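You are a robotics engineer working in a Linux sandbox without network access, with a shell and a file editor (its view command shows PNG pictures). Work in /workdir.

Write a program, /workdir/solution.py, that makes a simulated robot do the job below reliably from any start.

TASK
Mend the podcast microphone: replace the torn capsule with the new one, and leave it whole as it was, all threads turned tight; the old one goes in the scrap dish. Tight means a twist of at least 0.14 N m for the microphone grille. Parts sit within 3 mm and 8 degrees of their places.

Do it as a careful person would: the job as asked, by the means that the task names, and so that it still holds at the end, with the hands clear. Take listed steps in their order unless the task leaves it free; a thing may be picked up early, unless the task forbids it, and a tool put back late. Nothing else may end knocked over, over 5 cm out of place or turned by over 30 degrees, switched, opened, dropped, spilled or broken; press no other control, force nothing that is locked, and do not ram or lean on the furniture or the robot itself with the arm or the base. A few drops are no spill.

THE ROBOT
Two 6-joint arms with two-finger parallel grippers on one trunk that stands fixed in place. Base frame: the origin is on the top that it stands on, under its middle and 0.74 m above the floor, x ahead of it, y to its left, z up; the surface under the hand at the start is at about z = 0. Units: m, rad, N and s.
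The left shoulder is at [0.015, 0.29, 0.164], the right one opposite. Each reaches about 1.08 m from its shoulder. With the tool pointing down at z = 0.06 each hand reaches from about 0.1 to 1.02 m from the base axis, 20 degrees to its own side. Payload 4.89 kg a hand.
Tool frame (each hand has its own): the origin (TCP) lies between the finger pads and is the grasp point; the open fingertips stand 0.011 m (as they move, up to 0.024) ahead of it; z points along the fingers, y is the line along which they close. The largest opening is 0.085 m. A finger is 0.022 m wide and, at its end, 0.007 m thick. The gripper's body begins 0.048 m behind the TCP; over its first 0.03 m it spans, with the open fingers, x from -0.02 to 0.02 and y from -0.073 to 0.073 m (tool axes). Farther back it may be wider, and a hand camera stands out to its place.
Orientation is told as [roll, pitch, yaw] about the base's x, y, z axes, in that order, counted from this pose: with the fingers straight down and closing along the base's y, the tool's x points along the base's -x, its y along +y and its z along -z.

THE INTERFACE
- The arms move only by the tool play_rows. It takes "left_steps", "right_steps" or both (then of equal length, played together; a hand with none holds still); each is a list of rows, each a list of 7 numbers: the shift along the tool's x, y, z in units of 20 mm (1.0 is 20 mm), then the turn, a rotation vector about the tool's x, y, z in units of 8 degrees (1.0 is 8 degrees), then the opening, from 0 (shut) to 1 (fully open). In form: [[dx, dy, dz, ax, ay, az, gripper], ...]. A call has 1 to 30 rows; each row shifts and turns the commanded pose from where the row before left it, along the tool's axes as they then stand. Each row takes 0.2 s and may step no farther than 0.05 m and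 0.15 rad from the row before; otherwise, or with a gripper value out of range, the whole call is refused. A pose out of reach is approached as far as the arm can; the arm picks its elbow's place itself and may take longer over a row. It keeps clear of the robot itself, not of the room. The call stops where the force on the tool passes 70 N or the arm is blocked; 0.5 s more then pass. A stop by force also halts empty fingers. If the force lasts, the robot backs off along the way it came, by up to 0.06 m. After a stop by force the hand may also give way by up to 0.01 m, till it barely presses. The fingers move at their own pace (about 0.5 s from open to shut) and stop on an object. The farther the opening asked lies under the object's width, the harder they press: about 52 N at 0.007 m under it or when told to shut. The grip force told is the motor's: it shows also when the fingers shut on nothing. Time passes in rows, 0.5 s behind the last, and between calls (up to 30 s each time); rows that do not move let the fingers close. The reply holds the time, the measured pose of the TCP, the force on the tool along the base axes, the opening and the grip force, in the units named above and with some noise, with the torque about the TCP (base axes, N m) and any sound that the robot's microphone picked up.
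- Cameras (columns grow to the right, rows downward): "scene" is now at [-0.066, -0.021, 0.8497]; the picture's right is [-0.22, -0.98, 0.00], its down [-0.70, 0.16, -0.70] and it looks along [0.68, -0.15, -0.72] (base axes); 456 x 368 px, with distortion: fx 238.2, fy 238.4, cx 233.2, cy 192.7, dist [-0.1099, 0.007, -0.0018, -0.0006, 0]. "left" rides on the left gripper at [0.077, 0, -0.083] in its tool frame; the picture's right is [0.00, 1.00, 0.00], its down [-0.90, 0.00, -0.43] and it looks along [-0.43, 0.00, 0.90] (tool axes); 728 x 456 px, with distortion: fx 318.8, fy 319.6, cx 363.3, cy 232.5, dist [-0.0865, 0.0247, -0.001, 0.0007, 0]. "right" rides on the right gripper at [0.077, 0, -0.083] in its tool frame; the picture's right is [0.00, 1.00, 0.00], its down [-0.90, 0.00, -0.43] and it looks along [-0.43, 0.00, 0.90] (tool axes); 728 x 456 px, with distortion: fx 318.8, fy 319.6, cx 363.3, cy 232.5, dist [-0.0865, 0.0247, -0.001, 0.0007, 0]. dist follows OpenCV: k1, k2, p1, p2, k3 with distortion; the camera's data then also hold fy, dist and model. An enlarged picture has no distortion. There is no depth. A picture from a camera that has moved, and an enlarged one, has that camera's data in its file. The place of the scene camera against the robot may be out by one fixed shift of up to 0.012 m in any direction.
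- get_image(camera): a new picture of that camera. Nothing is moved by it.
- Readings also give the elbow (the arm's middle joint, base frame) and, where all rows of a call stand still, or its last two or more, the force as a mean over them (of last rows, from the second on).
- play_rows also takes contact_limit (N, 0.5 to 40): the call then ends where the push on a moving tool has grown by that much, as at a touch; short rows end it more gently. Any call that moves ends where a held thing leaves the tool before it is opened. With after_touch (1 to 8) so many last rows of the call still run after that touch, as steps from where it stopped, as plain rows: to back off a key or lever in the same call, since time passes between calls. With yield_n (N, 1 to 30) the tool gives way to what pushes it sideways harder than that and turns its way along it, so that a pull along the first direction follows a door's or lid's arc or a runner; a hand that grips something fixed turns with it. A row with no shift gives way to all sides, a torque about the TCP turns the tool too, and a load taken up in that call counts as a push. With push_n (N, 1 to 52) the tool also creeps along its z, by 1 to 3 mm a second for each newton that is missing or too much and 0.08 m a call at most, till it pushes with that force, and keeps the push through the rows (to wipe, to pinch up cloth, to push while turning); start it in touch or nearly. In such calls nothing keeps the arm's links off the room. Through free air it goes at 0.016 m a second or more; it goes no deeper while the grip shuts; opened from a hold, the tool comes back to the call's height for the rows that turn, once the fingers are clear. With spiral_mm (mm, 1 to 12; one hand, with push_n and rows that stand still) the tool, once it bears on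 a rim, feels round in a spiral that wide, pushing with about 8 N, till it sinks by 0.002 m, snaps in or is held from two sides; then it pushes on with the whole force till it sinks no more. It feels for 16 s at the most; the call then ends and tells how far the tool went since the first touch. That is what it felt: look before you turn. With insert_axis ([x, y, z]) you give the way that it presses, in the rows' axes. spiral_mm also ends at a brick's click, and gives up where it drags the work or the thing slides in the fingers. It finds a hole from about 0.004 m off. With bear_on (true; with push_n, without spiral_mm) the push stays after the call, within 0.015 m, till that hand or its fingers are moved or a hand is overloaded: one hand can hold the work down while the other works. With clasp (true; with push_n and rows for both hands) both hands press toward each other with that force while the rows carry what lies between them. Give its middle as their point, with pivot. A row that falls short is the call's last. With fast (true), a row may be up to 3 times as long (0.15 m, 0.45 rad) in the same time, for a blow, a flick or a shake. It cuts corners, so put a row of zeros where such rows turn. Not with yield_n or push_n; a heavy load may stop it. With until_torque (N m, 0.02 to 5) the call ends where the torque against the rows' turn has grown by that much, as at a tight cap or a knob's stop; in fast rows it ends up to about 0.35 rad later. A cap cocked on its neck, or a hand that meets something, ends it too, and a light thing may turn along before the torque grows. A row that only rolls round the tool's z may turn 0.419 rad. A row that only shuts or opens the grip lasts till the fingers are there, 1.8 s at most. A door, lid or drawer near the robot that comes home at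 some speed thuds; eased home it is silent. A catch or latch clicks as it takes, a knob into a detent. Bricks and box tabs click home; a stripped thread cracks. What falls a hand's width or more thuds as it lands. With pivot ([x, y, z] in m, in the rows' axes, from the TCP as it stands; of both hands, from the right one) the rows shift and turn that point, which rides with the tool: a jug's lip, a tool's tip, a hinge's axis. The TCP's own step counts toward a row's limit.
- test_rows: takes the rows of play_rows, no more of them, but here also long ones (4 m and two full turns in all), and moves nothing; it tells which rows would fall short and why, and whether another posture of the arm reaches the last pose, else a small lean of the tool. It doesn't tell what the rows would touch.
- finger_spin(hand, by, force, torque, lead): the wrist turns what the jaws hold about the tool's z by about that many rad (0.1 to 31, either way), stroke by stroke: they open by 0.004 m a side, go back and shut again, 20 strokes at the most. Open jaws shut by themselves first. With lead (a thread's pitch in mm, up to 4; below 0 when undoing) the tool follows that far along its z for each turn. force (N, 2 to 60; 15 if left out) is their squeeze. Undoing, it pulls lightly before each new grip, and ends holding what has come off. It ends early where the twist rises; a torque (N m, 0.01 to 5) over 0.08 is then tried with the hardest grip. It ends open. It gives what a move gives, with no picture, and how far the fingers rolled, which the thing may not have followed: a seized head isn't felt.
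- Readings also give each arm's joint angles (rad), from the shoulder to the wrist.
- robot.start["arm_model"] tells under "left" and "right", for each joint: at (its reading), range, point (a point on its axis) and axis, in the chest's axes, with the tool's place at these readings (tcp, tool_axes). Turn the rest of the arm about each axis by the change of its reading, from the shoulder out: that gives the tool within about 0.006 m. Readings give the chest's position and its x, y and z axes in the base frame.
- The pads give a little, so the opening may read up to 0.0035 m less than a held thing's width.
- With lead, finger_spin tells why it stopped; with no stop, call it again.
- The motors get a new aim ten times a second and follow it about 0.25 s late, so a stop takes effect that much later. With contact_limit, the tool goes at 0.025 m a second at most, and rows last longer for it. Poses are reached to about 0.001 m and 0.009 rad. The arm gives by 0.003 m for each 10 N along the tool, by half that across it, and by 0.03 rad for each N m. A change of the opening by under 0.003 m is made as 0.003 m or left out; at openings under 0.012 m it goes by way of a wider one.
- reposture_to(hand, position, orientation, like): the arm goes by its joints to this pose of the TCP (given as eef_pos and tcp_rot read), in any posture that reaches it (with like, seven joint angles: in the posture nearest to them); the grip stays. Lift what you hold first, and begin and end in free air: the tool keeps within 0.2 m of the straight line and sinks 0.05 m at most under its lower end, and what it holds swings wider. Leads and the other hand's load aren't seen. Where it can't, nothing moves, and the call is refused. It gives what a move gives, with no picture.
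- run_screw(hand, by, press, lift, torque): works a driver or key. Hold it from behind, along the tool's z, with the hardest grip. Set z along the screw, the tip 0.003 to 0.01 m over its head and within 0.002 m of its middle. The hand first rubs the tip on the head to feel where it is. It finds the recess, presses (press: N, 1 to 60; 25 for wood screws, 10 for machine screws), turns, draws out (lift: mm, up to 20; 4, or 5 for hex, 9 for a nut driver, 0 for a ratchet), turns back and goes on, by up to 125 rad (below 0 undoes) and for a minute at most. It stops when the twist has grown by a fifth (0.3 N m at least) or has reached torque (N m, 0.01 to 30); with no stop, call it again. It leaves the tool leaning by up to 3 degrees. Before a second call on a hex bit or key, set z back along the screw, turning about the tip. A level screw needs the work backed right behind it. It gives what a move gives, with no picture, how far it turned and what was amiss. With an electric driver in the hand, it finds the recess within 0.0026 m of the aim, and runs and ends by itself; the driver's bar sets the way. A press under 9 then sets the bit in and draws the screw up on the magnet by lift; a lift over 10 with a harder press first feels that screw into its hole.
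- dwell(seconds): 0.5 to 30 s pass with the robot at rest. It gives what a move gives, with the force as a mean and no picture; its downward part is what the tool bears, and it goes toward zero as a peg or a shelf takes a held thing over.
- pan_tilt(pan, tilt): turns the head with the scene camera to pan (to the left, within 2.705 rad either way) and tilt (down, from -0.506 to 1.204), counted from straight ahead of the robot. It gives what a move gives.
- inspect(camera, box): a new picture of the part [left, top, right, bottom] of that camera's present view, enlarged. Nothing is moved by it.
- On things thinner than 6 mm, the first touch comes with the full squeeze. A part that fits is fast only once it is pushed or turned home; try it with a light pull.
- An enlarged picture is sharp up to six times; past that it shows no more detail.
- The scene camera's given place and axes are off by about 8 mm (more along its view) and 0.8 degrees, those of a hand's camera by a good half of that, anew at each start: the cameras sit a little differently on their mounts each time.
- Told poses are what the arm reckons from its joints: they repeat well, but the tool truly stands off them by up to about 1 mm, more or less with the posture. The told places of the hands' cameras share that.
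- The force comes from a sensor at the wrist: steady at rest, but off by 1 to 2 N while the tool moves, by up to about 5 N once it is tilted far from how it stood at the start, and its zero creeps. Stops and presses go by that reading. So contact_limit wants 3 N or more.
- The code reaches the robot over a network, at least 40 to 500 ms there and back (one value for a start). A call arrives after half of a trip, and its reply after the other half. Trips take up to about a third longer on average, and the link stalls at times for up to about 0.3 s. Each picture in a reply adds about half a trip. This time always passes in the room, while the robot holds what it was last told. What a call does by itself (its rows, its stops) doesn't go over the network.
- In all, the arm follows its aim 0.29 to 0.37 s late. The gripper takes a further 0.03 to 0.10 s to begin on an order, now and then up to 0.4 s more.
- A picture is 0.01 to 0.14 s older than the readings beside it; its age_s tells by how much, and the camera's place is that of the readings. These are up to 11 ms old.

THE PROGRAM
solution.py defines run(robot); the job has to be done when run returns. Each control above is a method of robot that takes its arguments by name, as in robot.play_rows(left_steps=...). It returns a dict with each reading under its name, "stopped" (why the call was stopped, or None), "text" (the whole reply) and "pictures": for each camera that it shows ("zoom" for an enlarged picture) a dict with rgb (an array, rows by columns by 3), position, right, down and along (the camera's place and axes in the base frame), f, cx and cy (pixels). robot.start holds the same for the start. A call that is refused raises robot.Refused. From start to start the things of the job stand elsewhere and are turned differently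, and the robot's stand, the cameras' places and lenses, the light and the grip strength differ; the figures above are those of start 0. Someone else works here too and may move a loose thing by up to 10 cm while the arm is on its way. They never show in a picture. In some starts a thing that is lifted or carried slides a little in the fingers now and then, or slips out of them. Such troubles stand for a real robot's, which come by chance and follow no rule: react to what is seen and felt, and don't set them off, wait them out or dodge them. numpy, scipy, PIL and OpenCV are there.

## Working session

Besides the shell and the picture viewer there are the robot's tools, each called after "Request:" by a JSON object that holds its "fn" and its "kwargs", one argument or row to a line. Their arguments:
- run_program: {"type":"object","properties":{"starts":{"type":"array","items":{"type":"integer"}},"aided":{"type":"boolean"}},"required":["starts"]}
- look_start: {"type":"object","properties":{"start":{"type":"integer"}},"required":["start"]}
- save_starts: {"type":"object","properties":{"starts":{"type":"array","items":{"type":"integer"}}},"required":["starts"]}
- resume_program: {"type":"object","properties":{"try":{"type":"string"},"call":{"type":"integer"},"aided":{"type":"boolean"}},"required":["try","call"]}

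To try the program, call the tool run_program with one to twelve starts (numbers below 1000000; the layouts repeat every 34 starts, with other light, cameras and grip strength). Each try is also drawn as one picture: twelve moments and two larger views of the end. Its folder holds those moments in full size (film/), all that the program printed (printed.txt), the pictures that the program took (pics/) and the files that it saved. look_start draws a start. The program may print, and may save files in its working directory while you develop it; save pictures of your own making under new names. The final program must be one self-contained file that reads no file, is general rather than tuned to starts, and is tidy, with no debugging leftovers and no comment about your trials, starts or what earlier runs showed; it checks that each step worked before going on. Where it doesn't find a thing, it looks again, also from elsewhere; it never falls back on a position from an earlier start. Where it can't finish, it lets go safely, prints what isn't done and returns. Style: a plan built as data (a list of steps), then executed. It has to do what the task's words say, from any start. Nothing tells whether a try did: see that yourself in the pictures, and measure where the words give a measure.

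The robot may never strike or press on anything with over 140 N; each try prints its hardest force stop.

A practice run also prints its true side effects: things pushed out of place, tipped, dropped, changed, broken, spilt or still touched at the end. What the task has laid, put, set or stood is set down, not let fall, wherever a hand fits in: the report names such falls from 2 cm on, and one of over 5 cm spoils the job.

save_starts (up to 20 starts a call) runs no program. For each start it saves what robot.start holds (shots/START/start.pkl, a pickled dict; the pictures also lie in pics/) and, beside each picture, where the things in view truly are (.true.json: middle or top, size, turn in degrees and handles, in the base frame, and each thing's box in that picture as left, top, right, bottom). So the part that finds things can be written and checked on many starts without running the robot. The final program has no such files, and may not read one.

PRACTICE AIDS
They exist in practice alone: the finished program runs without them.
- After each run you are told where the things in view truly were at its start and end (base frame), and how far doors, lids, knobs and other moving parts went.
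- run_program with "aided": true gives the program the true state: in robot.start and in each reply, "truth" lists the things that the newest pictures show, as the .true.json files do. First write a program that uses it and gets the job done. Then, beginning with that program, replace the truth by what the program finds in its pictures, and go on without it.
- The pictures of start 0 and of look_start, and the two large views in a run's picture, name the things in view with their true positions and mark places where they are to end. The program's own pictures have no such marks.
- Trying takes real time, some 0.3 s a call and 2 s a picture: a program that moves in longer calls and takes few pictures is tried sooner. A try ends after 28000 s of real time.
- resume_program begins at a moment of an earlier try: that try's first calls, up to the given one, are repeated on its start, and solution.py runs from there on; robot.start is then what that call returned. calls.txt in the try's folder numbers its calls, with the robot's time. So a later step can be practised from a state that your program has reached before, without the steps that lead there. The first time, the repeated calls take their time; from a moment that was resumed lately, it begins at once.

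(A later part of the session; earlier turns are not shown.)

View /tmp/s.png

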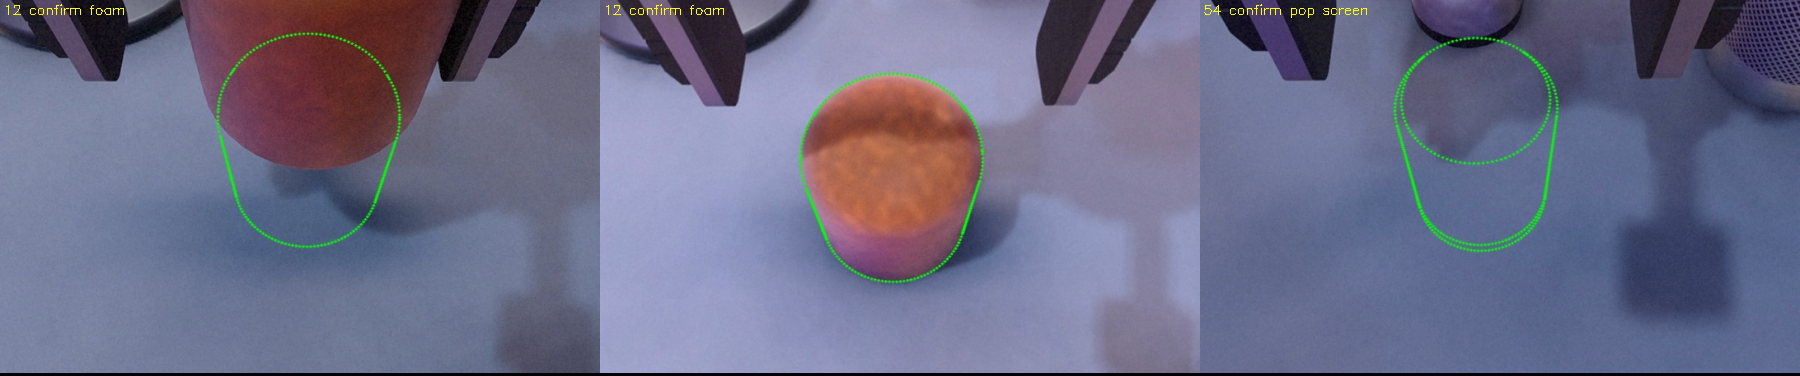

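```bash
cd /workdir; ls; wc -l src/*; cat src/00_head.py src/20_things.py src/30_arm.py
```

```text
dev
pics
runs
shots
solution.py
src
start0
   78 src/00_head.py
  252 src/10_vision.py
  103 src/20_things.py
  207 src/30_arm.py
  238 src/40_bench.py
  367 src/45_skills.py
   44 src/50_plan.py
 1289 total
"""Mend the podcast microphone: strip it, swap its capsule and build it up again.

The right hand does the work. The left hand watches from the side and holds the
microphone down when something has to be pulled off it. Things are found by
matching their outlines to the edges in the pictures of the hand cameras.
Lengths are in m, except in the drawings of shapes, which are in mm.
"""
import itertools
from collections import namedtuple
from contextlib import suppress

import cv2
import numpy as np
from scipy.spatial import ConvexHull
from scipy.spatial.transform import Rotation

MM, DEG = 1e-3, np.pi / 180
AHEAD, LEFT, UP = np.eye(3)
FLAT = AHEAD + LEFT
STRAIGHT = [0 * UP]
WORKPLACE = 0.55, 0.0                            # the search begins here, well within both arms' reach

SKIN = 0.3 * MM                                  # depth from which a solid hides what lies in it
SIGHT_STEPS = np.r_[np.geomspace(0.006, 0.5, 30), np.linspace(0.52, 0.92, 18)]   # along a line of sight
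END_ON = 0.3                                     # an edge that looks shorter than this share of it is left out
FAINT_EDGE = 0.015                               # slope of the log brightness that counts as half an edge
PIXEL_DOUBT = 3.0                                # spread of one edge point's position

# A way to compare outlines: blur of the picture, slope of half an edge, pixels between points and between trials
Focus = namedtuple('Focus', 'blur slope spacing step')
ROUGH, EVEN, SHARP = Focus(2, FAINT_EDGE, 6, 2.5), Focus(1, FAINT_EDGE, 4, 2), Focus(0.5, 0.12, 3, 1)
NEAR, FAR = (10, 6, 4, 2.5, 2.5), (24, 16, 10, 6, 4, 2.5, 2.5)   # reach of the edge search, round by round


class Setback(Exception):
    """A step went wrong; it may be tried again."""


def spin(vector):
    return Rotation.from_rotvec(vector).as_matrix()


def pointing(yaw=0.0, lean=0.0):
    """Tool axes with the fingers down, turned by yaw and leant so that they point toward that side."""
    return spin(yaw * UP) @ spin(-lean * LEFT) @ np.diag([-1.0, 1.0, -1.0])


def heading(axes):
    """The yaw of a frame whose y axis is about level."""
    return np.arctan2(-axes[0, 1], axes[1, 1])


def wrapped(angle):
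    return (angle + np.pi) % (2 * np.pi) - np.pi


def upright(axes):
    """These axes, with z turned straight up by the shortest way."""
    return Rotation.align_vectors(UP, axes[:, 2])[0].as_matrix() @ axes


def turns_about(axis, degrees):
    return [angle * DEG * axis for angle in degrees]


def apart(a, b):
    """Distance in the level."""
    return np.linalg.norm((a - b)[..., :2], axis=-1)


def grid(spans, step):
    """Middles of the cells, at most a step wide, that fill a box of these half widths."""
    spans = np.asarray(spans, float)
    counts = np.maximum(np.ceil(2 * spans / step), 1).astype(int)
    cells = np.indices(counts).reshape(3, -1).T
    return ((cells + 0.5) / counts * 2 - 1) * spans, spans / counts




# ---------------------------------------------------------------- the things of the job

MAT = 0.010            # height of the mat that everything stands on
HOLDER_SEAT = 0.013    # of the new capsule's foot over its holder's
DISH_FLOOR = 0.014
PITCH = 0.001          # of the grille's thread

# Where a thing is: not known, down on the mat, in the hand, somehow on the microphone, made fast there, in the dish.
ASTRAY, DOWN, HELD, ON, FITTED, SCRAPPED = 'astray', 'down', 'held', 'on', 'fitted', 'scrapped'

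MIC_SHAPE = [
    Lathe((65, 0, 1), (65, 9.1, 1), (64, 11.5, 0), (11, 11.6, 0), (10.6, 23.8, 0), (16.3, 29.2, 1), (23.7, 42.6, 1),
          (23.7, 103, 1), (23.7, 109.8, 1), (20, 110, 1), (20, 118, 1), (16, 118.2, 1), (16, 127, 0), (14.8, 128, 0)),
    Block((-2.7, -6.2, 128), (2.7, 6.2, 128)),
]
CAPSULE_SHAPE = [
    Raised(Lathe((12.3, -6, 1), (14.3, -4, 0), (14.3, 4, 0), (12.3, 6, 1)), 28.5 * MM, spin(90 * DEG * LEFT)),
    Block((-5.7, -9.7, 8.8), (5.7, 9.7, 15.3)),
    Block((-2.3, -5.7, 0.6), (2.3, 5.7, 8.8)),
]
SCREEN_SHAPE = [Lathe((18.9, 0, 1), (18.9, 4.7, 1), (18.9, 46.9, 0), (17, 50, 1))]
GRILLE_SHAPE = [Lathe((23.7, 0, 1), (23.7, 14.3, 1), (23.7, 60, 0), (21, 66, 1))]
FOAM_SHAPE = [Lathe((28.6, 0, 1), (30, 4, 0), (30, 52, 0), (29.4, 55.2, 0), (27.3, 59.4, 0), (22.3, 63.2, 0),
                    (18.4, 64, 0))]
DISH_SHAPE = [Block((-39.5, -54.5, 2), (39.5, 54.5, 22))]
HOLDER_SHAPE = [Block((-16, -20, 0), (16, 20, 22))]

# seat: of its foot over the microphone's; hold: of the grasped point over its foot; ahead: of that point before
# the TCP; opening and squeeze: of the fingers; lean: of the hand that fits it; bay: to the left, where it is parked
CAPSULE = dict(shape=CAPSULE_SHAPE, radius=0.0145, height=0.043, plain=0.38, seat=0.119, hold=0.0285, ahead=0.011,
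               opening=0.044, squeeze=0.0, keyed=True)
PARTS = {
    'torn capsule': CAPSULE,
    'new capsule': dict(CAPSULE, lean=30 * DEG),
    'pop screen': dict(shape=SCREEN_SHAPE, radius=0.019, height=0.050, seat=0.118, hold=0.038,
                       opening=0.056, squeeze=0.034, bay=0.105),
    'grille': dict(shape=GRILLE_SHAPE, radius=0.024, height=0.066, seat=0.110, hold=0.044,
                   opening=0.062, squeeze=0.042, bay=0.0),
    'foam': dict(shape=FOAM_SHAPE, radius=0.030, height=0.064, seat=0.122, hold=0.031,
                 opening=0.076, squeeze=0.0563, bay=-0.105),
}


class Thing(Body):
    """A body of the scene. It counts as seen where its outline agrees with a picture better than plain."""

    def __init__(self, name, shape, radius, height, plain=0.5, turns=STRAIGHT):
        super().__init__(shape, (*WORKPLACE, MAT), radius=radius, height=height)
        self.name, self.plain, self.turns, self.state = name, plain, turns, ASTRAY

    @property
    def top(self):
        return self.position[2] + self.height

    def stances(self):
        """The ways to rest on the mat, each as the height of the middle, the axes and the turns to try."""
        return [(MAT + self.height / 2, spin(heading(self.axes) * UP), self.turns)]


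class Part(Thing):
    """Something that goes on the microphone, with the way to hold it."""

    def __init__(self, name, seat, hold, opening, squeeze, ahead=0.0, lean=0.0, bay=0.0, keyed=False, **looks):
        super().__init__(name, **looks)
        self.seat, self.hold, self.ahead, self.bay = seat, hold, ahead, bay
        self.opening, self.squeeze, self.lean, self.keyed = opening, squeeze, lean, keyed
        self.rest = None

    def stances(self):
        lying = MAT + (0.006 if self.keyed else self.radius), spin(90 * DEG * LEFT), turns_about(UP, range(0, 360, 15))
        return [lying] if self.keyed else [(MAT + self.height / 2, np.eye(3), STRAIGHT), lying]

    def grasp_point(self, axes):
        """Where the TCP of a tool with these axes has to be."""
        return self.position + self.hold * self.axes[:, 2] - self.ahead * axes[:, 2]


class Microphone(Thing):
    """The microphone with the parts that are known to sit on it."""

    def __init__(self, stack):
        super().__init__('microphone', MIC_SHAPE, radius=0.065, height=0.128)
        self.dress(stack)

    def dress(self, stack):
        self.stack = stack
        self.solids = MIC_SHAPE + [Raised(solid, part.seat) for part in stack for solid in part.solids]
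        self.height = max([0.128] + [part.seat + part.height for part in stack])

    def strip(self, part):
        """From now on the part is a body of its own."""
        if part in self.stack:
            self.dress([each for each in self.stack if each is not part])
            part.position, part.axes = self.seat_of(part), self.axes

    def seat_of(self, part):
        return self.position + part.seat * UP

    def at(self, x=0.0, y=0.0, z=0.0):
        """The point so far ahead and to the left of the axis, at height z."""
        return self.position * FLAT + (x, y, z)


# ---------------------------------------------------------------- moving

FULL_OPENING = 0.085
ROW_SHIFT, ROW_TURN = 0.020, 8 * DEG      # the units of a row
PALM = Block((-22, -75, -150), (22, 75, -40))
CAMERA = Block((55, -30, -110), (100, 30, -65))


def fingers(width):
    inner = width / 2 / MM - 1
    return [Block((-12, y, -50), (12, y + 18, 22)) for y in (inner, -inner - 18)] + \
           [Block((-16, y, -50), (16, y + 34, -12)) for y in (inner + 6, -inner - 40)]


class Arm:
    """One arm, moved by poses in the base frame, with its gripper and camera."""

    def __init__(self, robot, side, readings):
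        self.robot, self.side, self.readings = robot, side, readings
        self.aim = self.position, self.axes
        self.opening = min(self.width, FULL_OPENING)
        self.load = self.load_pose = None
        self.zero_push = self.zero_twist = 0.0
        self.mount = Body()
        self.lens = robot.start['pictures'][side]
        self.lens_place = (self.lens['position'] - self.position) @ self.axes
        self.lens_axes = np.array([self.lens[name] for name in ('right', 'down', 'along')]) @ self.axes

    def read(self, name):
        return np.array(self.readings[f'{self.side}_{name}'])

    @property
    def position(self):
        return self.read('eef_pos')

    @property
    def axes(self):
        return Rotation.from_euler('xyz', self.read('tcp_rot')).as_matrix() @ pointing()

    @property
    def width(self):
        return float(self.read('gripper_width'))

    @property
    def push(self):
        """The upward force on the tool, after a call that ended at rest."""
        name = 'mean force' if f'{self.side}_mean force' in self.readings else 'contact_force'
        return self.read(name)[2] - self.zero_push

    @property
    def twist(self):
        return self.read('torque')[2] - self.zero_twist

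    def gripping(self):
        """Whether the fingers press on something. A light grip may take a second or third reading to show."""
        for _ in range(2):
            if self.read('gripper_force') <= 0.4:
                self.play([], rest=1)
        return self.read('gripper_force') > 0.4 and self.width > 0.008

    def wrist(self, axes):
        """How far the wrist is rolled from the middle of its range when the tool has these axes."""
        return wrapped(heading(axes) - self.read('joint angles')[0])

    def gripper(self):
        """Fingers and palm, as far as they hide things."""
        return Body([PALM, *fingers(self.width)], self.position, self.axes)

    def picture(self, point=None, radius=None):
        """An undistorted picture of a ball round the point, or of all that the camera sees."""
        size = np.array(self.lens['rgb'].shape[1::-1])
        box = [0, 0, *size]
        if point is not None:
            x, y, depth = self.lens_axes @ ((point - self.position) @ self.axes - self.lens_place)
            ray = np.array([x, y]) / max(depth, 0.03)
            middle = self.lens['f'] * ray / (1 - self.lens['dist'][0] * ray @ ray) + (self.lens['cx'], self.lens['cy'])
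            half = size / 2 * min(2 * self.lens['f'] * radius / max(depth, 0.03) / size[1], 1)
            middle = np.clip(middle, half, size - half)
            box = [*(middle - half), *(middle + half)]
        return self.robot.inspect(camera=self.side, box=[int(edge) for edge in box])['pictures']['zoom']

    def play(self, poses, rest=0, **options):
        """Run through the poses and rest for some rows. Returns why the arm stopped early, if it did."""
        poses = [*poses] + [poses[-1] if poses else self.aim] * rest
        for first in range(0, len(poses), 30):
            chain = [self.aim] + poses[first:first + 30]
            rows = [np.r_[(b - a) @ a_axes / ROW_SHIFT, Rotation.from_matrix(a_axes.T @ b_axes).as_rotvec() / ROW_TURN,
                          self.opening / FULL_OPENING].round(6).tolist()
                    for (a, a_axes), (b, b_axes) in zip(chain, chain[1:])]
            reply = self.robot.play_rows(**{f'{self.side}_steps': rows}, **options)
            self.readings.update(reply)
            self.aim = (self.position, self.axes) if reply['stopped'] or 'push_n' in options else chain[-1]
            if self.load:
                self.load.position = self.position + self.axes @ self.load_pose[0]
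                self.load.axes = self.axes @ self.load_pose[1]
            if reply['stopped']:
                return reply['stopped']
        return None

    def line(self, position, axes, step):
        """Poses on the straight way to this one, along which the wrist stays in its range."""
        start, start_axes = self.aim
        turn = self.wrist(axes) - self.wrist(start_axes)
        lean = Rotation.from_matrix(spin(-turn * UP) @ axes @ start_axes.T).as_rotvec()
        rows = max(np.linalg.norm(position - start) / step, (abs(turn) + np.linalg.norm(lean)) / 0.145, 1)
        return [(start + share * (position - start), spin(share * turn * UP) @ spin(share * lean) @ start_axes)
                for share in np.linspace(0, 1, int(np.ceil(rows - 1e-6)) + 1)[1:]]

    def move(self, position=None, axes=None, step=0.04, rest=0, **options):
        """Go straight to a pose. Returns why the arm stopped short of it, if it did."""
        position = self.aim[0] if position is None else position
        axes = self.aim[1] if axes is None else axes
        for _ in range(4):
            stop = self.play(self.line(position, axes, step), rest, **options)
            if self.load and not self.gripping():
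                raise Setback(f'the {self.load.name} has left the fingers')
            if not stop or 'left the tool' not in stop:
                break
        return stop

    def shift(self, height, **options):
        return self.move(self.aim[0] + height * UP, **options)

    def go(self, position=None, axes=None, **options):
        """Move through free air."""
        if self.move(position, axes, **options):
            raise Setback(f'the {self.side} hand met something on its way')

    def settle(self, position, axes=None, **options):
        """Go to a pose, come to rest and take out what the readings show to be missing."""
        axes = self.aim[1] if axes is None else axes
        self.go(position, axes, rest=1, **options)
        missing = np.linalg.norm(self.position - position)
        if missing > 0.02:
            self.aim = self.position, self.axes
            raise Setback(f'the {self.side} hand cannot reach its place')
        if missing > 0.5 * MM or Rotation.from_matrix(self.axes @ axes.T).magnitude() > 0.006:
            self.aim = self.position, self.axes
            self.go(position, axes, rest=1)

    def roll(self, angle, pitch=0.0, step=0.4, **options):
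        """Roll the downward hand to the left, and follow a thread of this pitch."""
        position, axes = self.aim
        angles = np.linspace(0, angle, int(abs(angle) / step) + 2)[1:]
        return self.play([(position - each / (2 * np.pi) * pitch * axes[:, 2], axes @ spin(-each * UP))
                          for each in angles], **options)

    def roll_to(self, wrist, **options):
        return self.roll(wrist - self.wrist(self.aim[1]), **options)

    def tare(self):
        self.play([], rest=2)
        self.zero_push += self.push
        self.zero_twist += self.twist

    def strain(self, height):
        """Aim that much higher and tell the upward force on the tool."""
        self.shift(height, rest=2)
        return self.push

    def finds_fast(self):
        """Whether what the fingers grip withstands a light pull. If not, it stays a little lifted."""
        start = self.aim[0]
        fast = any(self.strain(1.2 * MM) < -3 for _ in range(4))
        if fast:
            self.move(start)
        return fast

    def lower(self, foot, limit):
        """Lower the load till it touches or its foot is just under this height. Tells how far over it it stayed."""
        for _ in range(2):
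            self.shift(foot - 0.004 - self.load.position[2], step=0.005, contact_limit=limit)
            if self.load.position[2] < foot + 0.005:
                break
        return self.load.position[2] - foot

    def wiggle(self, force):
        """Press the load down while twisting it a little to and fro."""
        twists = turns_about(UP, (0, 0, 2, 4, 2, 0, -2, -4, -2, 0))
        self.play([self.pose_for(self.load.position, spin(twist) @ self.load.axes) for twist in twists], rest=3,
                  push_n=force, insert_axis=(-UP @ self.axes).round(4).tolist())

    def grip(self, opening):
        self.opening = opening
        self.play([], rest=1)

    def take(self, part):
        """From now on the part rides with the tool as it stands."""
        self.load, part.state = part, HELD
        self.load_pose = (part.position - self.position) @ self.axes, self.axes.T @ part.axes

    def leave(self, state):
        """The load rides with the tool no longer."""
        self.load.state, self.load = state, None

    def pose_for(self, position, axes):
        """The tool's pose that gives its load this one."""
        tool = axes @ self.load_pose[1].T
        return position - tool @ self.load_pose[0], tool

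    def righted(self):
        """The axes of the load when it is upright and the hand faces ahead."""
        axes = upright(self.load.axes)
        return spin(-heading(axes @ self.load_pose[1].T) * UP) @ axes
```

```bash
cd /workdir; cat src/45_skills.py src/50_plan.py
```

```text
# ---------------------------------------------------------------- the skills

SWING = 2.7            # how far the wrist rolls either way in screwing
TIPPING = pointing(115 * DEG, -30 * DEG)      # of the hand at the dish, with the arm well off the table
TIGHT = 0.26           # N m, well over what the grille needs


def survey(bench, mic):
    view = bench.find(mic)
    try:
        bench.calibrate()
        bench.trace_mat(view)
    except Setback:
        mic.state = ASTRAY
        raise


def find_spare(bench, capsule):
    holder = bench.holder
    holder.solids = HOLDER_SHAPE + [Raised(solid, HOLDER_SEAT) for solid in capsule.solids]
    bench.find(holder)
    holder.solids = HOLDER_SHAPE
    capsule.position, capsule.axes, capsule.state = holder.position + HOLDER_SEAT * UP, holder.axes, DOWN


def seek(bench, part):
    """Look for a part: on the microphone or in the dish if it was last there, else where it was taken from, then anywhere."""
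    hand, mic, dish = bench.hand, bench.mic, bench.dish
    if apart(part.position, mic.position) < 0.04:
        part.position, part.axes, part.state = mic.seat_of(part) + 0.02 * UP, mic.axes, ON
        hand.opening = FULL_OPENING
        bench.hover(mic.position, pointing())
        bench.watch()
        if bench.measure(part, 0.025) > part.plain:
            return
    if part.name == 'torn capsule' and apart(part.position, dish.position) < dish.radius:
        floor = dish.position * FLAT + DISH_FLOOR * UP
        bench.travel(floor + 0.11 * UP, TIPPING)
        view = bench.view(hand, floor, 0.06)
        _, lying, turns = part.stances()[0]
        part.place(floor + 0.006 * UP, lying)
        if bench.confirm(view, part, 0.035, turns):
            part.state = SCRAPPED
            return
    if part.rest:
        (part.position, part.axes), part.state, part.rest = part.rest, DOWN, None
    else:
        part.state = ASTRAY
        bench.find(part)


def grasp(bench, part, axes, squeeze):
    """Go down over the part and close the fingers on it."""
    hand = bench.hand
    hand.opening = part.opening
    hand.go(part.grasp_point(axes), axes, step=0.005, contact_limit=8)
    bench.mic.strip(part)
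    hand.grip(squeeze)
    if not hand.gripping() or abs(hand.width - 2 * part.radius) > 0.008:
        raise Setback(f'the fingers have missed the {part.name}')


def reach_for(bench, part, axes):
    """Hover over a part on the microphone, with the part's pose known."""
    bench.hand.opening = part.opening
    if part in bench.mic.stack:
        bench.sight_mic(axes)
        part.position, part.axes = bench.mic.seat_of(part), bench.mic.axes
    else:
        bench.hover(part.position, axes)


def lift_clear(bench, part, slack=0.01):
    """Raise a part that has come free, and see that it hangs over the microphone."""
    hand, mic = bench.hand, bench.mic
    hand.take(part)
    bench.let_go()
    hand.go(hand.aim[0] + (mic.top + 0.01 + slack - part.position[2]) * UP, step=0.012, rest=1)
    bench.watch()
    bench.measure(part, slack)
    if part.position[2] < mic.top:
        raise Setback(f'the {part.name} is not clear of the microphone')


def pull_off(bench, foam):
    """Squeezed foam clings to the grille and slides in the fingers; it is off when the squeeze fades."""
    hand, axes = bench.hand, pointing(90 * DEG)
    reach_for(bench, foam, axes)
    bench.steady()
    grasp(bench, foam, axes, 0.053)
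    for height in [0.021] * 2 + [0.01] * 6:
        hand.shift(height, step=0.0055)
        if hand.read('gripper_force') < 4:
            break
    hand.grip(0.044)
    foam.position = foam.position * FLAT + (bench.mic.top + 0.005) * UP
    lift_clear(bench, foam, 0.02)
    foam.position, foam.axes = hand.position * FLAT + foam.position[2] * UP, np.eye(3)
    hand.take(foam)


def unscrew(bench, grille):
    hand = bench.hand
    reach_for(bench, grille, pointing())
    hand.roll_to(-SWING)
    hand.tare()
    grasp(bench, grille, hand.aim[1], grille.squeeze)
    for _ in range(8):
        hand.roll_to(SWING, pitch=PITCH)
        if not hand.finds_fast():
            break
        hand.grip(grille.opening)
        hand.roll_to(-SWING)
        hand.grip(grille.squeeze)
    else:
        raise Setback('the grille does not come off')
    grille.position = hand.position - grille.hold * UP
    lift_clear(bench, grille)
    hand.roll_to(hand.wrist(pointing()))


def lift_off(bench, screen):
    reach_for(bench, screen, pointing())
    grasp(bench, screen, pointing(), screen.squeeze)
    lift_clear(bench, screen)


def unplug(bench, capsule):
    hand = bench.hand
    reach_for(bench, capsule, pointing())
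    bench.steady()
    reach_for(bench, capsule, pointing())
    hand.tare()
    grasp(bench, capsule, pointing(heading(capsule.axes)), capsule.squeeze)
    hand.take(capsule)
    for pull in range(16):
        if (hand.strain(0.004) > -3 and pull > 1) or hand.push < -60:
            break
    if hand.push < -3:
        hand.leave(ON)
        raise Setback(f'the {capsule.name} does not come out')
    hand.shift(0.015)
    bench.let_go()


def park(bench, part):
    """Stand the part on a free spot of the mat."""
    hand, spot = bench.hand, bench.free_spot(part)
    for _ in range(3):
        bench.make_way(spot)
        bench.hover(*hand.pose_for(spot, hand.righted()))
        bench.review()
        before, spot = spot, bench.free_spot(part)
        if apart(before, spot) < 0.025:
            break
    bench.travel(*hand.pose_for(spot + 0.03 * UP, hand.righted()))
    if hand.lower(MAT, 3) > 0.009:
        raise Setback(f'something is in the way of the {part.name}')
    part.position = part.position * FLAT + MAT * UP
    hand.leave(DOWN)
    hand.grip(part.opening)
    hand.go(hand.aim[0] + 0.07 * UP, rest=1)
    if not bench.confirm(bench.view(hand, part.middle, part.height), part):
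        raise Setback(f'the {part.name} does not stand where it was put')


def pick_up(bench, part):
    hand = bench.hand
    hand.opening = part.opening
    bench.make_way(part.position)
    axes = pointing(heading(part.axes) if part.keyed else 0, part.lean)
    bench.hover(part.grasp_point(axes) - 0.06 * axes[:, 2], axes)
    bench.review()
    if part.tilt > 30 * DEG:
        raise Setback(f'the {part.name} has fallen over')
    if not part.keyed:
        axes = max((pointing(yaw * DEG) for yaw in sorted(range(-90, 91, 15), key=abs)),
                   key=lambda axes: bench.clearance(part.grasp_point(axes), axes, part.opening, part))
    bench.make_way(part.position)
    bench.travel(part.grasp_point(axes) - 0.06 * axes[:, 2], axes)
    view = bench.view(hand, part.middle - 0.005 * UP, part.height)
    if not bench.confirm(view, part):
        raise Setback(f'the {part.name} is not where it was')
    if part.keyed:
        bench.holder.position = part.position - HOLDER_SEAT * UP
        bench.bearing(view, bench.holder, HOLDER_SHAPE)
        part.axes = bench.holder.axes
        axes = pointing(heading(part.axes), part.lean)
    part.rest = part.position, part.axes
    grasp(bench, part, axes, part.squeeze)
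    hand.take(part)
    hand.go(hand.aim[0] + 0.02 * UP, step=0.01)


def scrap(bench, capsule):
    """Lay the capsule in the dish. The hand leans, so that the capsule has not far to tip."""
    hand, dish, axes = bench.hand, bench.dish, TIPPING
    offset = axes @ ((capsule.middle - hand.position) @ hand.axes)
    for _ in range(4):
        place = dish.position
        bench.make_way(place)
        bench.hover(place - offset, axes)
        if not bench.confirm(bench.view(hand, place, 0.09), dish):
            bench.find(dish)
        elif apart(place, dish.position) < 0.01:
            break
    else:
        raise Setback('the dish does not stay in its place')
    floor = dish.position * FLAT + DISH_FLOOR * UP
    bench.travel(floor + 0.05 * UP - offset, axes)
    for _ in range(2):
        hand.move(floor - offset, step=0.005, contact_limit=3)
        if capsule.middle[2] < DISH_FLOOR + 0.026:
            break
    else:
        raise Setback('something is in the way in the dish')
    hand.leave(ASTRAY)
    hand.grip(0.038)
    hand.go(hand.aim[0] - 0.02 * axes[:, 2] + 0.02 * UP)


def hold_over(bench, part, gap, aside=0.0):
    hand, mic = bench.hand, bench.mic
    hand.settle(*hand.pose_for(mic.at(z=mic.top + gap) + aside, mic.axes if part.keyed else hand.righted()), step=0.02)


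def line_up(bench, part):
    """Bring the held part straight over the microphone's top."""
    hand, mic = bench.hand, bench.mic
    bench.sight_mic(hand.pose_for(part.position, hand.righted())[1])
    bench.watch()
    for gap in (0.02, 0.006, 0.006, 0.006):
        hold_over(bench, part, gap)
        if bench.measure(part, gap / 2) < part.plain:
            raise Setback(f'the {part.name} does not show as it should in the fingers')
        if gap < 0.01 and apart(part.position, mic.position) < 1.2 * MM and part.tilt < 4 * DEG:
            return hold_over(bench, part, 0.004)
    raise Setback(f'the {part.name} does not line up')


def set_on(bench, part, leeway):
    """Lower the held part onto the microphone, to within the leeway of its seat."""
    line_up(bench, part)
    if bench.hand.lower(bench.mic.seat_of(part)[2], 4) > leeway:
        raise Setback(f'the {part.name} does not go on')


def off_seat(bench, part):
    """Let go of the part, and tell how far the cameras see it from its seat."""
    hand, mic = bench.hand, bench.mic
    hand.grip(part.opening)
    hand.go(hand.aim[0] - 0.02 * hand.aim[1][:, 2])
    hand.settle(mic.seat_of(part) + (part.height + 0.05) * UP, pointing())
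    part.position, part.axes = mic.seat_of(part) + 0.01 * UP, mic.axes
    if bench.measure(part, 0.015) < part.plain or part.tilt > 5 * DEG:
        raise Setback(f'the {part.name} does not sit straight')
    return np.linalg.norm(part.position - mic.seat_of(part))


def sign_off(bench, part, miss):
    if miss > 0.002:
        raise Setback(f'the {part.name} sits {miss / MM:.1f} mm from its place')
    bench.mic.dress(bench.mic.stack + [part])
    part.state = FITTED


def plug_in(bench, capsule):
    """Feel the plug into its slot, press it till it snaps in, and try it with a light pull."""
    hand, seat = bench.hand, bench.mic.seat_of(capsule)[2]
    line_up(bench, capsule)
    hand.tare()
    for way in (0, AHEAD, -AHEAD, LEFT, -LEFT):
        hold_over(bench, capsule, 0.003, 1.5 * MM * way)
        if hand.lower(seat, 5) > 0.005:
            hand.wiggle(10)
        if capsule.position[2] < seat + 0.005:
            break
        hand.shift(0.006)
    else:
        raise Setback('the plug does not find its slot')
    for _ in range(16):
        if hand.strain(-0.003) > 48 or 'snap' in str(hand.readings.get('heard')):
            break
    hand.move(hand.aim[0] * FLAT + (hand.position[2] + 0.001) * UP)
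    if not hand.finds_fast():
        raise Setback('the new capsule has not snapped in')
    hand.leave(ON)
    sign_off(bench, capsule, off_seat(bench, capsule))


def put_on(bench, screen):
    set_on(bench, screen, 0.005)
    bench.hand.leave(ON)
    sign_off(bench, screen, off_seat(bench, screen))


def screw_on(bench, grille):
    hand = bench.hand
    set_on(bench, grille, 0.008)
    hand.leave(ON)
    centre = bench.mic.seat_of(grille) + (grille.hold + 0.002) * UP

    def regrip():
        hand.grip(grille.opening)
        hand.roll_to(SWING)
        hand.settle(centre, pointing(heading(hand.aim[1])))
        hand.tare()
        hand.grip(0.041)

    for _ in range(10):
        regrip()
        hand.shift(-0.005, step=0.002, contact_limit=4)
        if hand.roll_to(-SWING, pitch=PITCH, step=0.3, until_torque=0.1):
            regrip()
            if any(not hand.roll(-0.05, rest=2) and hand.twist > TIGHT for _ in range(20)):
                break
    else:
        raise Setback('the grille does not get tight')
    sign_off(bench, grille, off_seat(bench, grille))


def slide_on(bench, foam):
    """Foam goes on straight only from a light grip; once well on, it is let go and pushed home from the top."""
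    hand, mic = bench.hand, bench.mic
    if hand.opening < foam.squeeze:
        return park(bench, foam)
    line_up(bench, foam)
    hand.leave(ON)
    hand.shift(-0.04, step=0.005, contact_limit=14)
    miss = off_seat(bench, foam)
    if miss > 0.002:
        hand.grip(0.022)
        hand.move(mic.at(z=mic.seat_of(foam)[2] + foam.height + 0.018), step=0.005, contact_limit=10)
        miss = off_seat(bench, foam)
    return sign_off(bench, foam, miss)


def recover(bench, thing):
    """Get the hands free after a setback; what is still in the fingers stays there."""
    hand = bench.hand
    if hand.load and not hand.gripping():
        hand.grip(max(hand.opening - 0.004, 0))
        if not hand.gripping():
            hand.leave(ASTRAY)
    if hand.load and hand.shift(0.02, step=0.003, contact_limit=8):
        hand.leave(ASTRAY)
    if not hand.load:
        hand.grip(min(max(hand.width + 0.014, hand.opening), FULL_OPENING))
        if isinstance(thing, Part) and thing not in bench.mic.stack:
            thing.state = ASTRAY
    hand.move(hand.aim[0] * FLAT + max(hand.aim[0][2], bench.safe_height(), 0.26) * UP, step=0.02)
    bench.let_go()


def withdraw(bench):
    """Set down what the hand still holds, and take both hands away."""
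    hand = bench.hand
    if hand.load:
        with suppress(Setback):
            bench.hover(bench.free_spot(hand.load), pointing())
        hand.lower(MAT - 0.02, 3)
        hand.leave(DOWN)
        hand.grip(min(hand.width + 0.014, FULL_OPENING))
    hand.move(hand.aim[0] * FLAT + LOOKOUT * UP)
    bench.stand_by()


# ---------------------------------------------------------------- the plan

# A step brings a thing into its goal state; ways names the skill that goes on from each other state.
Step = namedtuple('Step', 'text thing goal ways')

PLAN = [
    Step('find the microphone', 'microphone', DOWN, {ASTRAY: survey}),
    Step('find the scrap dish', 'dish', DOWN, {ASTRAY: Bench.find}),
    Step('find the new capsule', 'new capsule', DOWN, {ASTRAY: find_spare}),
    Step('take off the foam', 'foam', DOWN, {ON: pull_off, HELD: park, ASTRAY: seek}),
    Step('take off the grille', 'grille', DOWN, {ON: unscrew, HELD: park, ASTRAY: seek}),
    Step('take off the pop screen', 'pop screen', DOWN, {ON: lift_off, HELD: park, ASTRAY: seek}),
    Step('scrap the torn capsule', 'torn capsule', SCRAPPED, {ON: unplug, HELD: scrap, DOWN: pick_up, ASTRAY: seek}),
    Step('plug in the new capsule', 'new capsule', FITTED, {DOWN: pick_up, HELD: plug_in, ON: unplug, ASTRAY: seek}),
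    Step('put on the pop screen', 'pop screen', FITTED, {DOWN: pick_up, HELD: put_on, ON: lift_off, ASTRAY: seek}),
    Step('screw on the grille', 'grille', FITTED, {DOWN: pick_up, HELD: screw_on, ON: unscrew, ASTRAY: seek}),
    Step('put on the foam', 'foam', FITTED, {DOWN: pick_up, HELD: slide_on, ON: pull_off, ASTRAY: seek}),
]
PATIENCE = 16          # skills tried in one step before the job is given up


def carry_out(bench, step, errors):
    """Tells whether the step's goal was reached."""
    thing = bench.things[step.thing]
    for _ in range(PATIENCE):
        if thing.state == step.goal:
            break
        try:
            step.ways[thing.state](bench, thing)
        except errors as setback:
            print(f'Setback in the step "{step.text}": {setback}.')
            with suppress(*errors):
                recover(bench, thing)
    return thing.state == step.goal


def run(robot):
    bench, errors = Bench(robot), (Setback, robot.Refused)
    left_over = list(itertools.dropwhile(lambda step: carry_out(bench, step, errors), PLAN))
    with suppress(*errors):
        withdraw(bench)
    print('Not done: ' + '; '.join(step.text for step in left_over) + '.' if left_over else 'The microphone is mended.')
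```

```bash
cd /workdir; cat src/40_bench.py
```

```text
# ---------------------------------------------------------------- keeping track of things

ON_A_LEVEL = (5 * MM, 5 * MM, 0, 0, 0, 0.1)                       # spreads of shift and turn in a fit
SLIDING = (5 * MM, 5 * MM, 0, 0, 0, 0)
TURNING = (2 * MM, 2 * MM, 0, 0, 0, 0.5)
UNCALIBRATED = (4 * MM, 4 * MM, 4 * MM, 0.008, 0.008, 0.008)
DRIFTING = (1 * MM, 1 * MM, 0, 0, 0, 0)
LOOKOUT = 0.34                                                    # height from which the mat is searched
WATCHING = pointing(-90 * DEG, 55 * DEG)                          # gives the helper's camera a level view


class Bench:
    """The two arms, and what they know about the things."""

    def __init__(self, robot):
        readings = dict(robot.start)
        self.hand, self.helper = Arm(robot, 'right', readings), Arm(robot, 'left', readings)
        self.things = {name: Part(name, **data) for name, data in PARTS.items()}
        self.mic = Microphone([self.things[name] for name in ('torn capsule', 'pop screen', 'grille', 'foam')])
        for part in self.mic.stack:
            part.state = ON
        self.dish = Thing('dish', DISH_SHAPE, radius=0.068, height=0.022, turns=turns_about(UP, range(0, 180, 15)))
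        self.holder = Thing('holder', HOLDER_SHAPE, radius=0.025, height=0.022, plain=0.33)
        self.things.update({thing.name: thing for thing in (self.mic, self.dish, self.holder)})
        self.border = np.array([[0, 0, -1.0]])
        self.steadying = False

    def standing(self, but=None):
        return [thing for thing in self.things.values() if thing.state == DOWN and thing is not but]

    def view(self, arm, point=None, radius=None):
        solid = [thing for thing in self.things.values()
                 if thing.state != ASTRAY and thing is not self.dish and thing not in self.mic.stack]
        return View(arm.picture(point, radius), arm.mount, [self.hand.gripper(), self.helper.gripper(), *solid])

    # room

    def trace_mat(self, view):
        """Take the mat's border from the patch of its colour round the microphone."""
        cells = self.mic.position + grid((0.35, 0.5, 0), 0.01)[0]
        red, _, blue = view.colours(cells)
        near = abs(apart(cells, self.mic.position) - 0.1) < 0.02
        mat = (blue - red > np.nanmedian((blue - red)[near]) / 4).reshape(70, 100).astype(np.uint8)
        patches = cv2.connectedComponents(cv2.morphologyEx(mat, cv2.MORPH_OPEN, np.ones((5, 5))))[1].ravel()
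        if not patches[near].any():
            raise Setback('the mat is not to be seen')
        patch = np.bincount(patches[near & (patches > 0)]).argmax()
        self.border = ConvexHull(cells[patches == patch, :2]).equations

    def room(self, points, but):
        """How far these places on the mat are from its border and from the things on it."""
        inside = -(points[:, :2] @ self.border[:, :2].T + self.border[:, 2]).max(1)
        return np.min([inside] + [apart(points, thing.middle) - thing.radius for thing in self.standing(but)], axis=0)

    def free_spot(self, part):
        spots = self.mic.position + grid((0.25, 0.25, 0), 0.01)[0]
        cramped = np.maximum(part.radius + 0.04 - self.room(spots, part), 0)
        return spots[np.argmin(apart(spots, self.mic.at(-0.14, part.bay)) + 10 * cramped)]

    def clearance(self, position, axes, opening, but):
        """How close a hand in this pose comes to the things on the mat, counted up to 15 mm."""
        hull = np.vstack([block.edges(None, 0.01)[0] for block in (PALM, CAMERA, *fingers(opening))])
        points = position + hull @ axes.T
        return min([0.015] + [np.maximum(apart(points, thing.middle) - thing.radius, points[:, 2] - thing.top).min()
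                              for thing in self.standing(but)])

    # ways

    def safe_height(self):
        """The lowest height at which the hand and its load pass over the microphone."""
        hang = self.hand.position[2] - self.hand.load.position[2] if self.hand.load else 0
        return max([thing.top for thing in self.things.values() if thing.state in (ON, DOWN)], default=0.2) \
            + 0.025 + max(hang, 0.025)

    def travel(self, position, axes):
        """Take the hand up, across and down to a pose."""
        hand = self.hand
        if apart(position, hand.aim[0]) > 0.02:
            height = max(self.safe_height(), position[2])
            if hand.aim[0][2] < height - 0.005:
                hand.go(hand.aim[0] * FLAT + height * UP, step=0.03)
            if position[2] < height - 0.005:
                hand.go(position * FLAT + height * UP, axes, step=0.03)
        hand.settle(position, axes, step=0.03)

    def hover(self, point, axes):
        self.travel(point * FLAT + self.safe_height() * UP, axes)

    def watch(self):
        """The helper looks at the top of the microphone from the left."""
        place = self.mic.at(0, 0.25, 0.165) - WATCHING @ self.helper.lens_place
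        if np.linalg.norm(place - self.helper.aim[0]) > 0.012:
            self.helper.opening = FULL_OPENING
            self.helper.go(place, WATCHING, rest=1)

    def stand_by(self):
        place = self.mic.at(0.05, 0.40, 0.36)
        if np.linalg.norm(place - self.helper.aim[0]) > 0.05:
            self.helper.go(place, pointing(-90 * DEG))

    def make_way(self, point):
        if point[1] > self.mic.position[1] + 0.03:
            self.stand_by()

    def steady(self):
        """The helper grips the microphone's body and presses it down."""
        helper, body = self.helper, self.mic.at(z=0.08)
        axes = max((pointing(yaw * DEG, 55 * DEG) for yaw in (-80, -65, -95, -50, -110, -125)),
                   key=lambda axes: self.clearance(body, axes, 0.07, self.mic))
        place = body - 0.005 * axes[:, 2] * FLAT
        self.watch()
        helper.opening = 0.07
        helper.go(place - 0.07 * axes[:, 2], axes)
        self.steadying = True
        helper.go(place, step=0.005, contact_limit=10)
        helper.grip(0.0)
        if abs(helper.width - 0.047) > 0.005:
            raise Setback('the helper has missed the microphone')
        helper.shift(-0.002)

    def let_go(self):
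        if self.steadying:
            helper, self.steadying = self.helper, False
            helper.grip(0.075)
            helper.go(helper.aim[0] - 0.07 * helper.aim[1][:, 2])
            self.watch()

    # looking

    def confirm(self, view, thing, span=0.012, turns=STRAIGHT):
        """Whether the thing shows close to its last place. If so, its pose is brought up to date."""
        before = thing.position, thing.axes
        search([view], thing, span * FLAT, turns)
        fit([view], [thing], {thing: ON_A_LEVEL})
        if view.agreement(thing)[0] > thing.plain:
            return True
        thing.position, thing.axes = before
        return False

    def discover(self, view, thing, spans):
        """Whether the thing shows clearly, standing or lying, within the spans round its last place."""
        before, middle, found = (thing.position, thing.axes), thing.middle, []
        for height, axes, turns in thing.stances():
            thing.place(middle * FLAT + height * UP, axes)
            search([view], thing, spans, turns, allowed=lambda points: self.room(points, thing) > 0.005)
            fit([view], [thing], {thing: ON_A_LEVEL})
            found.append((view.agreement(thing)[0] * view.faces(thing), thing.position, thing.axes))
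        score, *pose = max(found, key=lambda each: each[0])
        thing.position, thing.axes = pose if score > thing.plain + 0.1 else before
        return score > thing.plain + 0.1

    @staticmethod
    def bearing(view, thing, key):
        """Take the thing's turn from its key, the solids that are not round."""
        view.screens = [each for each in view.screens if each is not thing]
        body = Body(key, thing.position, thing.axes, height=2 * thing.height)
        search([view], body, 0.002 * FLAT, turns_about(UP, range(-60, 61, 4)), SHARP)
        fit([view], [body], {body: TURNING}, NEAR[2:])
        thing.axes = body.axes

    def review(self):
        """Follow the larger loose things that should be in sight but have been moved."""
        view = self.view(self.hand)
        for thing in self.standing(self.holder):
            if thing.radius > 0.015 and view.faces(thing) and not self.confirm(view, thing):
                self.discover(view, thing, 0.12 * FLAT)

    def find(self, thing):
        """Search the whole mat, from one lookout after the other. Returns the view that shows the thing."""
        self.stand_by()
        for x, y in ((-0.08, 0), (-0.08, -0.12), (-0.08, 0.12), (-0.02, 0)):
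            self.travel(self.mic.at(x, y, LOOKOUT), pointing())
            view = self.view(self.hand)
            if (thing.state == DOWN and self.confirm(view, thing)) or self.discover(view, thing, (0.3, 0.45, 0)):
                thing.state = DOWN
                return view
        raise Setback(f'the {thing.name} is not to be seen')

    def sight_mic(self, axes):
        """Hover over the microphone and measure its place and its turn afresh."""
        mic = self.mic
        for _ in range(4):
            place = mic.position
            self.hover(place, axes)
            view = self.view(self.hand, mic.at(z=0.115), 0.075)
            if not self.confirm(view, mic):
                self.find(mic)
            elif apart(place, mic.position) < 0.005:
                break
        else:
            raise Setback('the microphone does not stay in its place')
        if all(part.keyed for part in mic.stack):
            self.bearing(self.view(self.hand, mic.at(z=mic.top - 0.012), 0.04), mic, mic.solids[1:])

    def measure(self, part, slack):
        """Both cameras measure a part on or over the microphone, within slack of its height. Tells how well it shows."""
        mic, before = self.mic, (part.position, part.axes)
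        point = (part.position + mic.at(z=mic.top)) / 2 + 0.01 * UP
        own, side = (self.view(arm, point, part.radius + 0.03 + slack) for arm in (self.hand, self.helper))
        fit([own], [mic], {mic: SLIDING})
        if own.agreement(mic)[0] < mic.plain:
            raise Setback('the microphone is not in its place')
        fit([side], [mic], {side.mount: DRIFTING})
        search([own, side], part, (0.006, 0.002, slack))
        fit([own], [part], {part: (0, 3 * MM, 3 * MM, 3 * DEG * part.keyed, 0, 0)}, NEAR[1:])
        search([side], part, (0.008, 0, 0.002), turns_about(LEFT, range(-24, 25, 3)), SHARP, toll=0.4)
        score = (own.agreement(part)[0] + side.agreement(part)[0]) / 2
        if score < 0.3:
            part.position, part.axes = before
        if self.hand.load is part:
            self.hand.take(part)
        return score

    def calibrate(self):
        """The microphone, seen from above and from three sides, shows how the cameras sit on their mounts."""
        hand, mic = self.hand, self.mic
        place, views, places = mic.position, [], []
        hand.mount, self.helper.mount = Body(), Body()
        for height, yaw in ((0.33, 0), (0.25, -120), (0.25, 120), (0.25, 0)):
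            hand.settle(mic.at(z=height), hand.aim[1])
            hand.roll(yaw * DEG - heading(hand.aim[1]), rest=1)
            views.append(self.view(hand, mic.at(z=0.12), 0.08))
            search(views[-1:], mic, 0.025 * FLAT)
            places.append(mic.position)
            mic.position = place
        mic.position = np.mean(places[1:], axis=0)
        hand.mount.position = views[-1].axes @ (places[-1] - mic.position)
        fit(views, [mic], {mic: SLIDING, hand.mount: UNCALIBRATED}, FAR)
        self.watch()
        views.append(self.view(self.helper, mic.at(z=0.11), 0.105))
        place = mic.position
        search(views[-1:], mic, (0.02, 0, 0.02))
        self.helper.mount.position, mic.position = views[-1].axes @ (mic.position - place), place
        fit(views[-1:], [mic], {self.helper.mount: UNCALIBRATED})
        if min(view.agreement(mic)[0] for view in views) < mic.plain:
            raise Setback('the views of the microphone do not agree')
```

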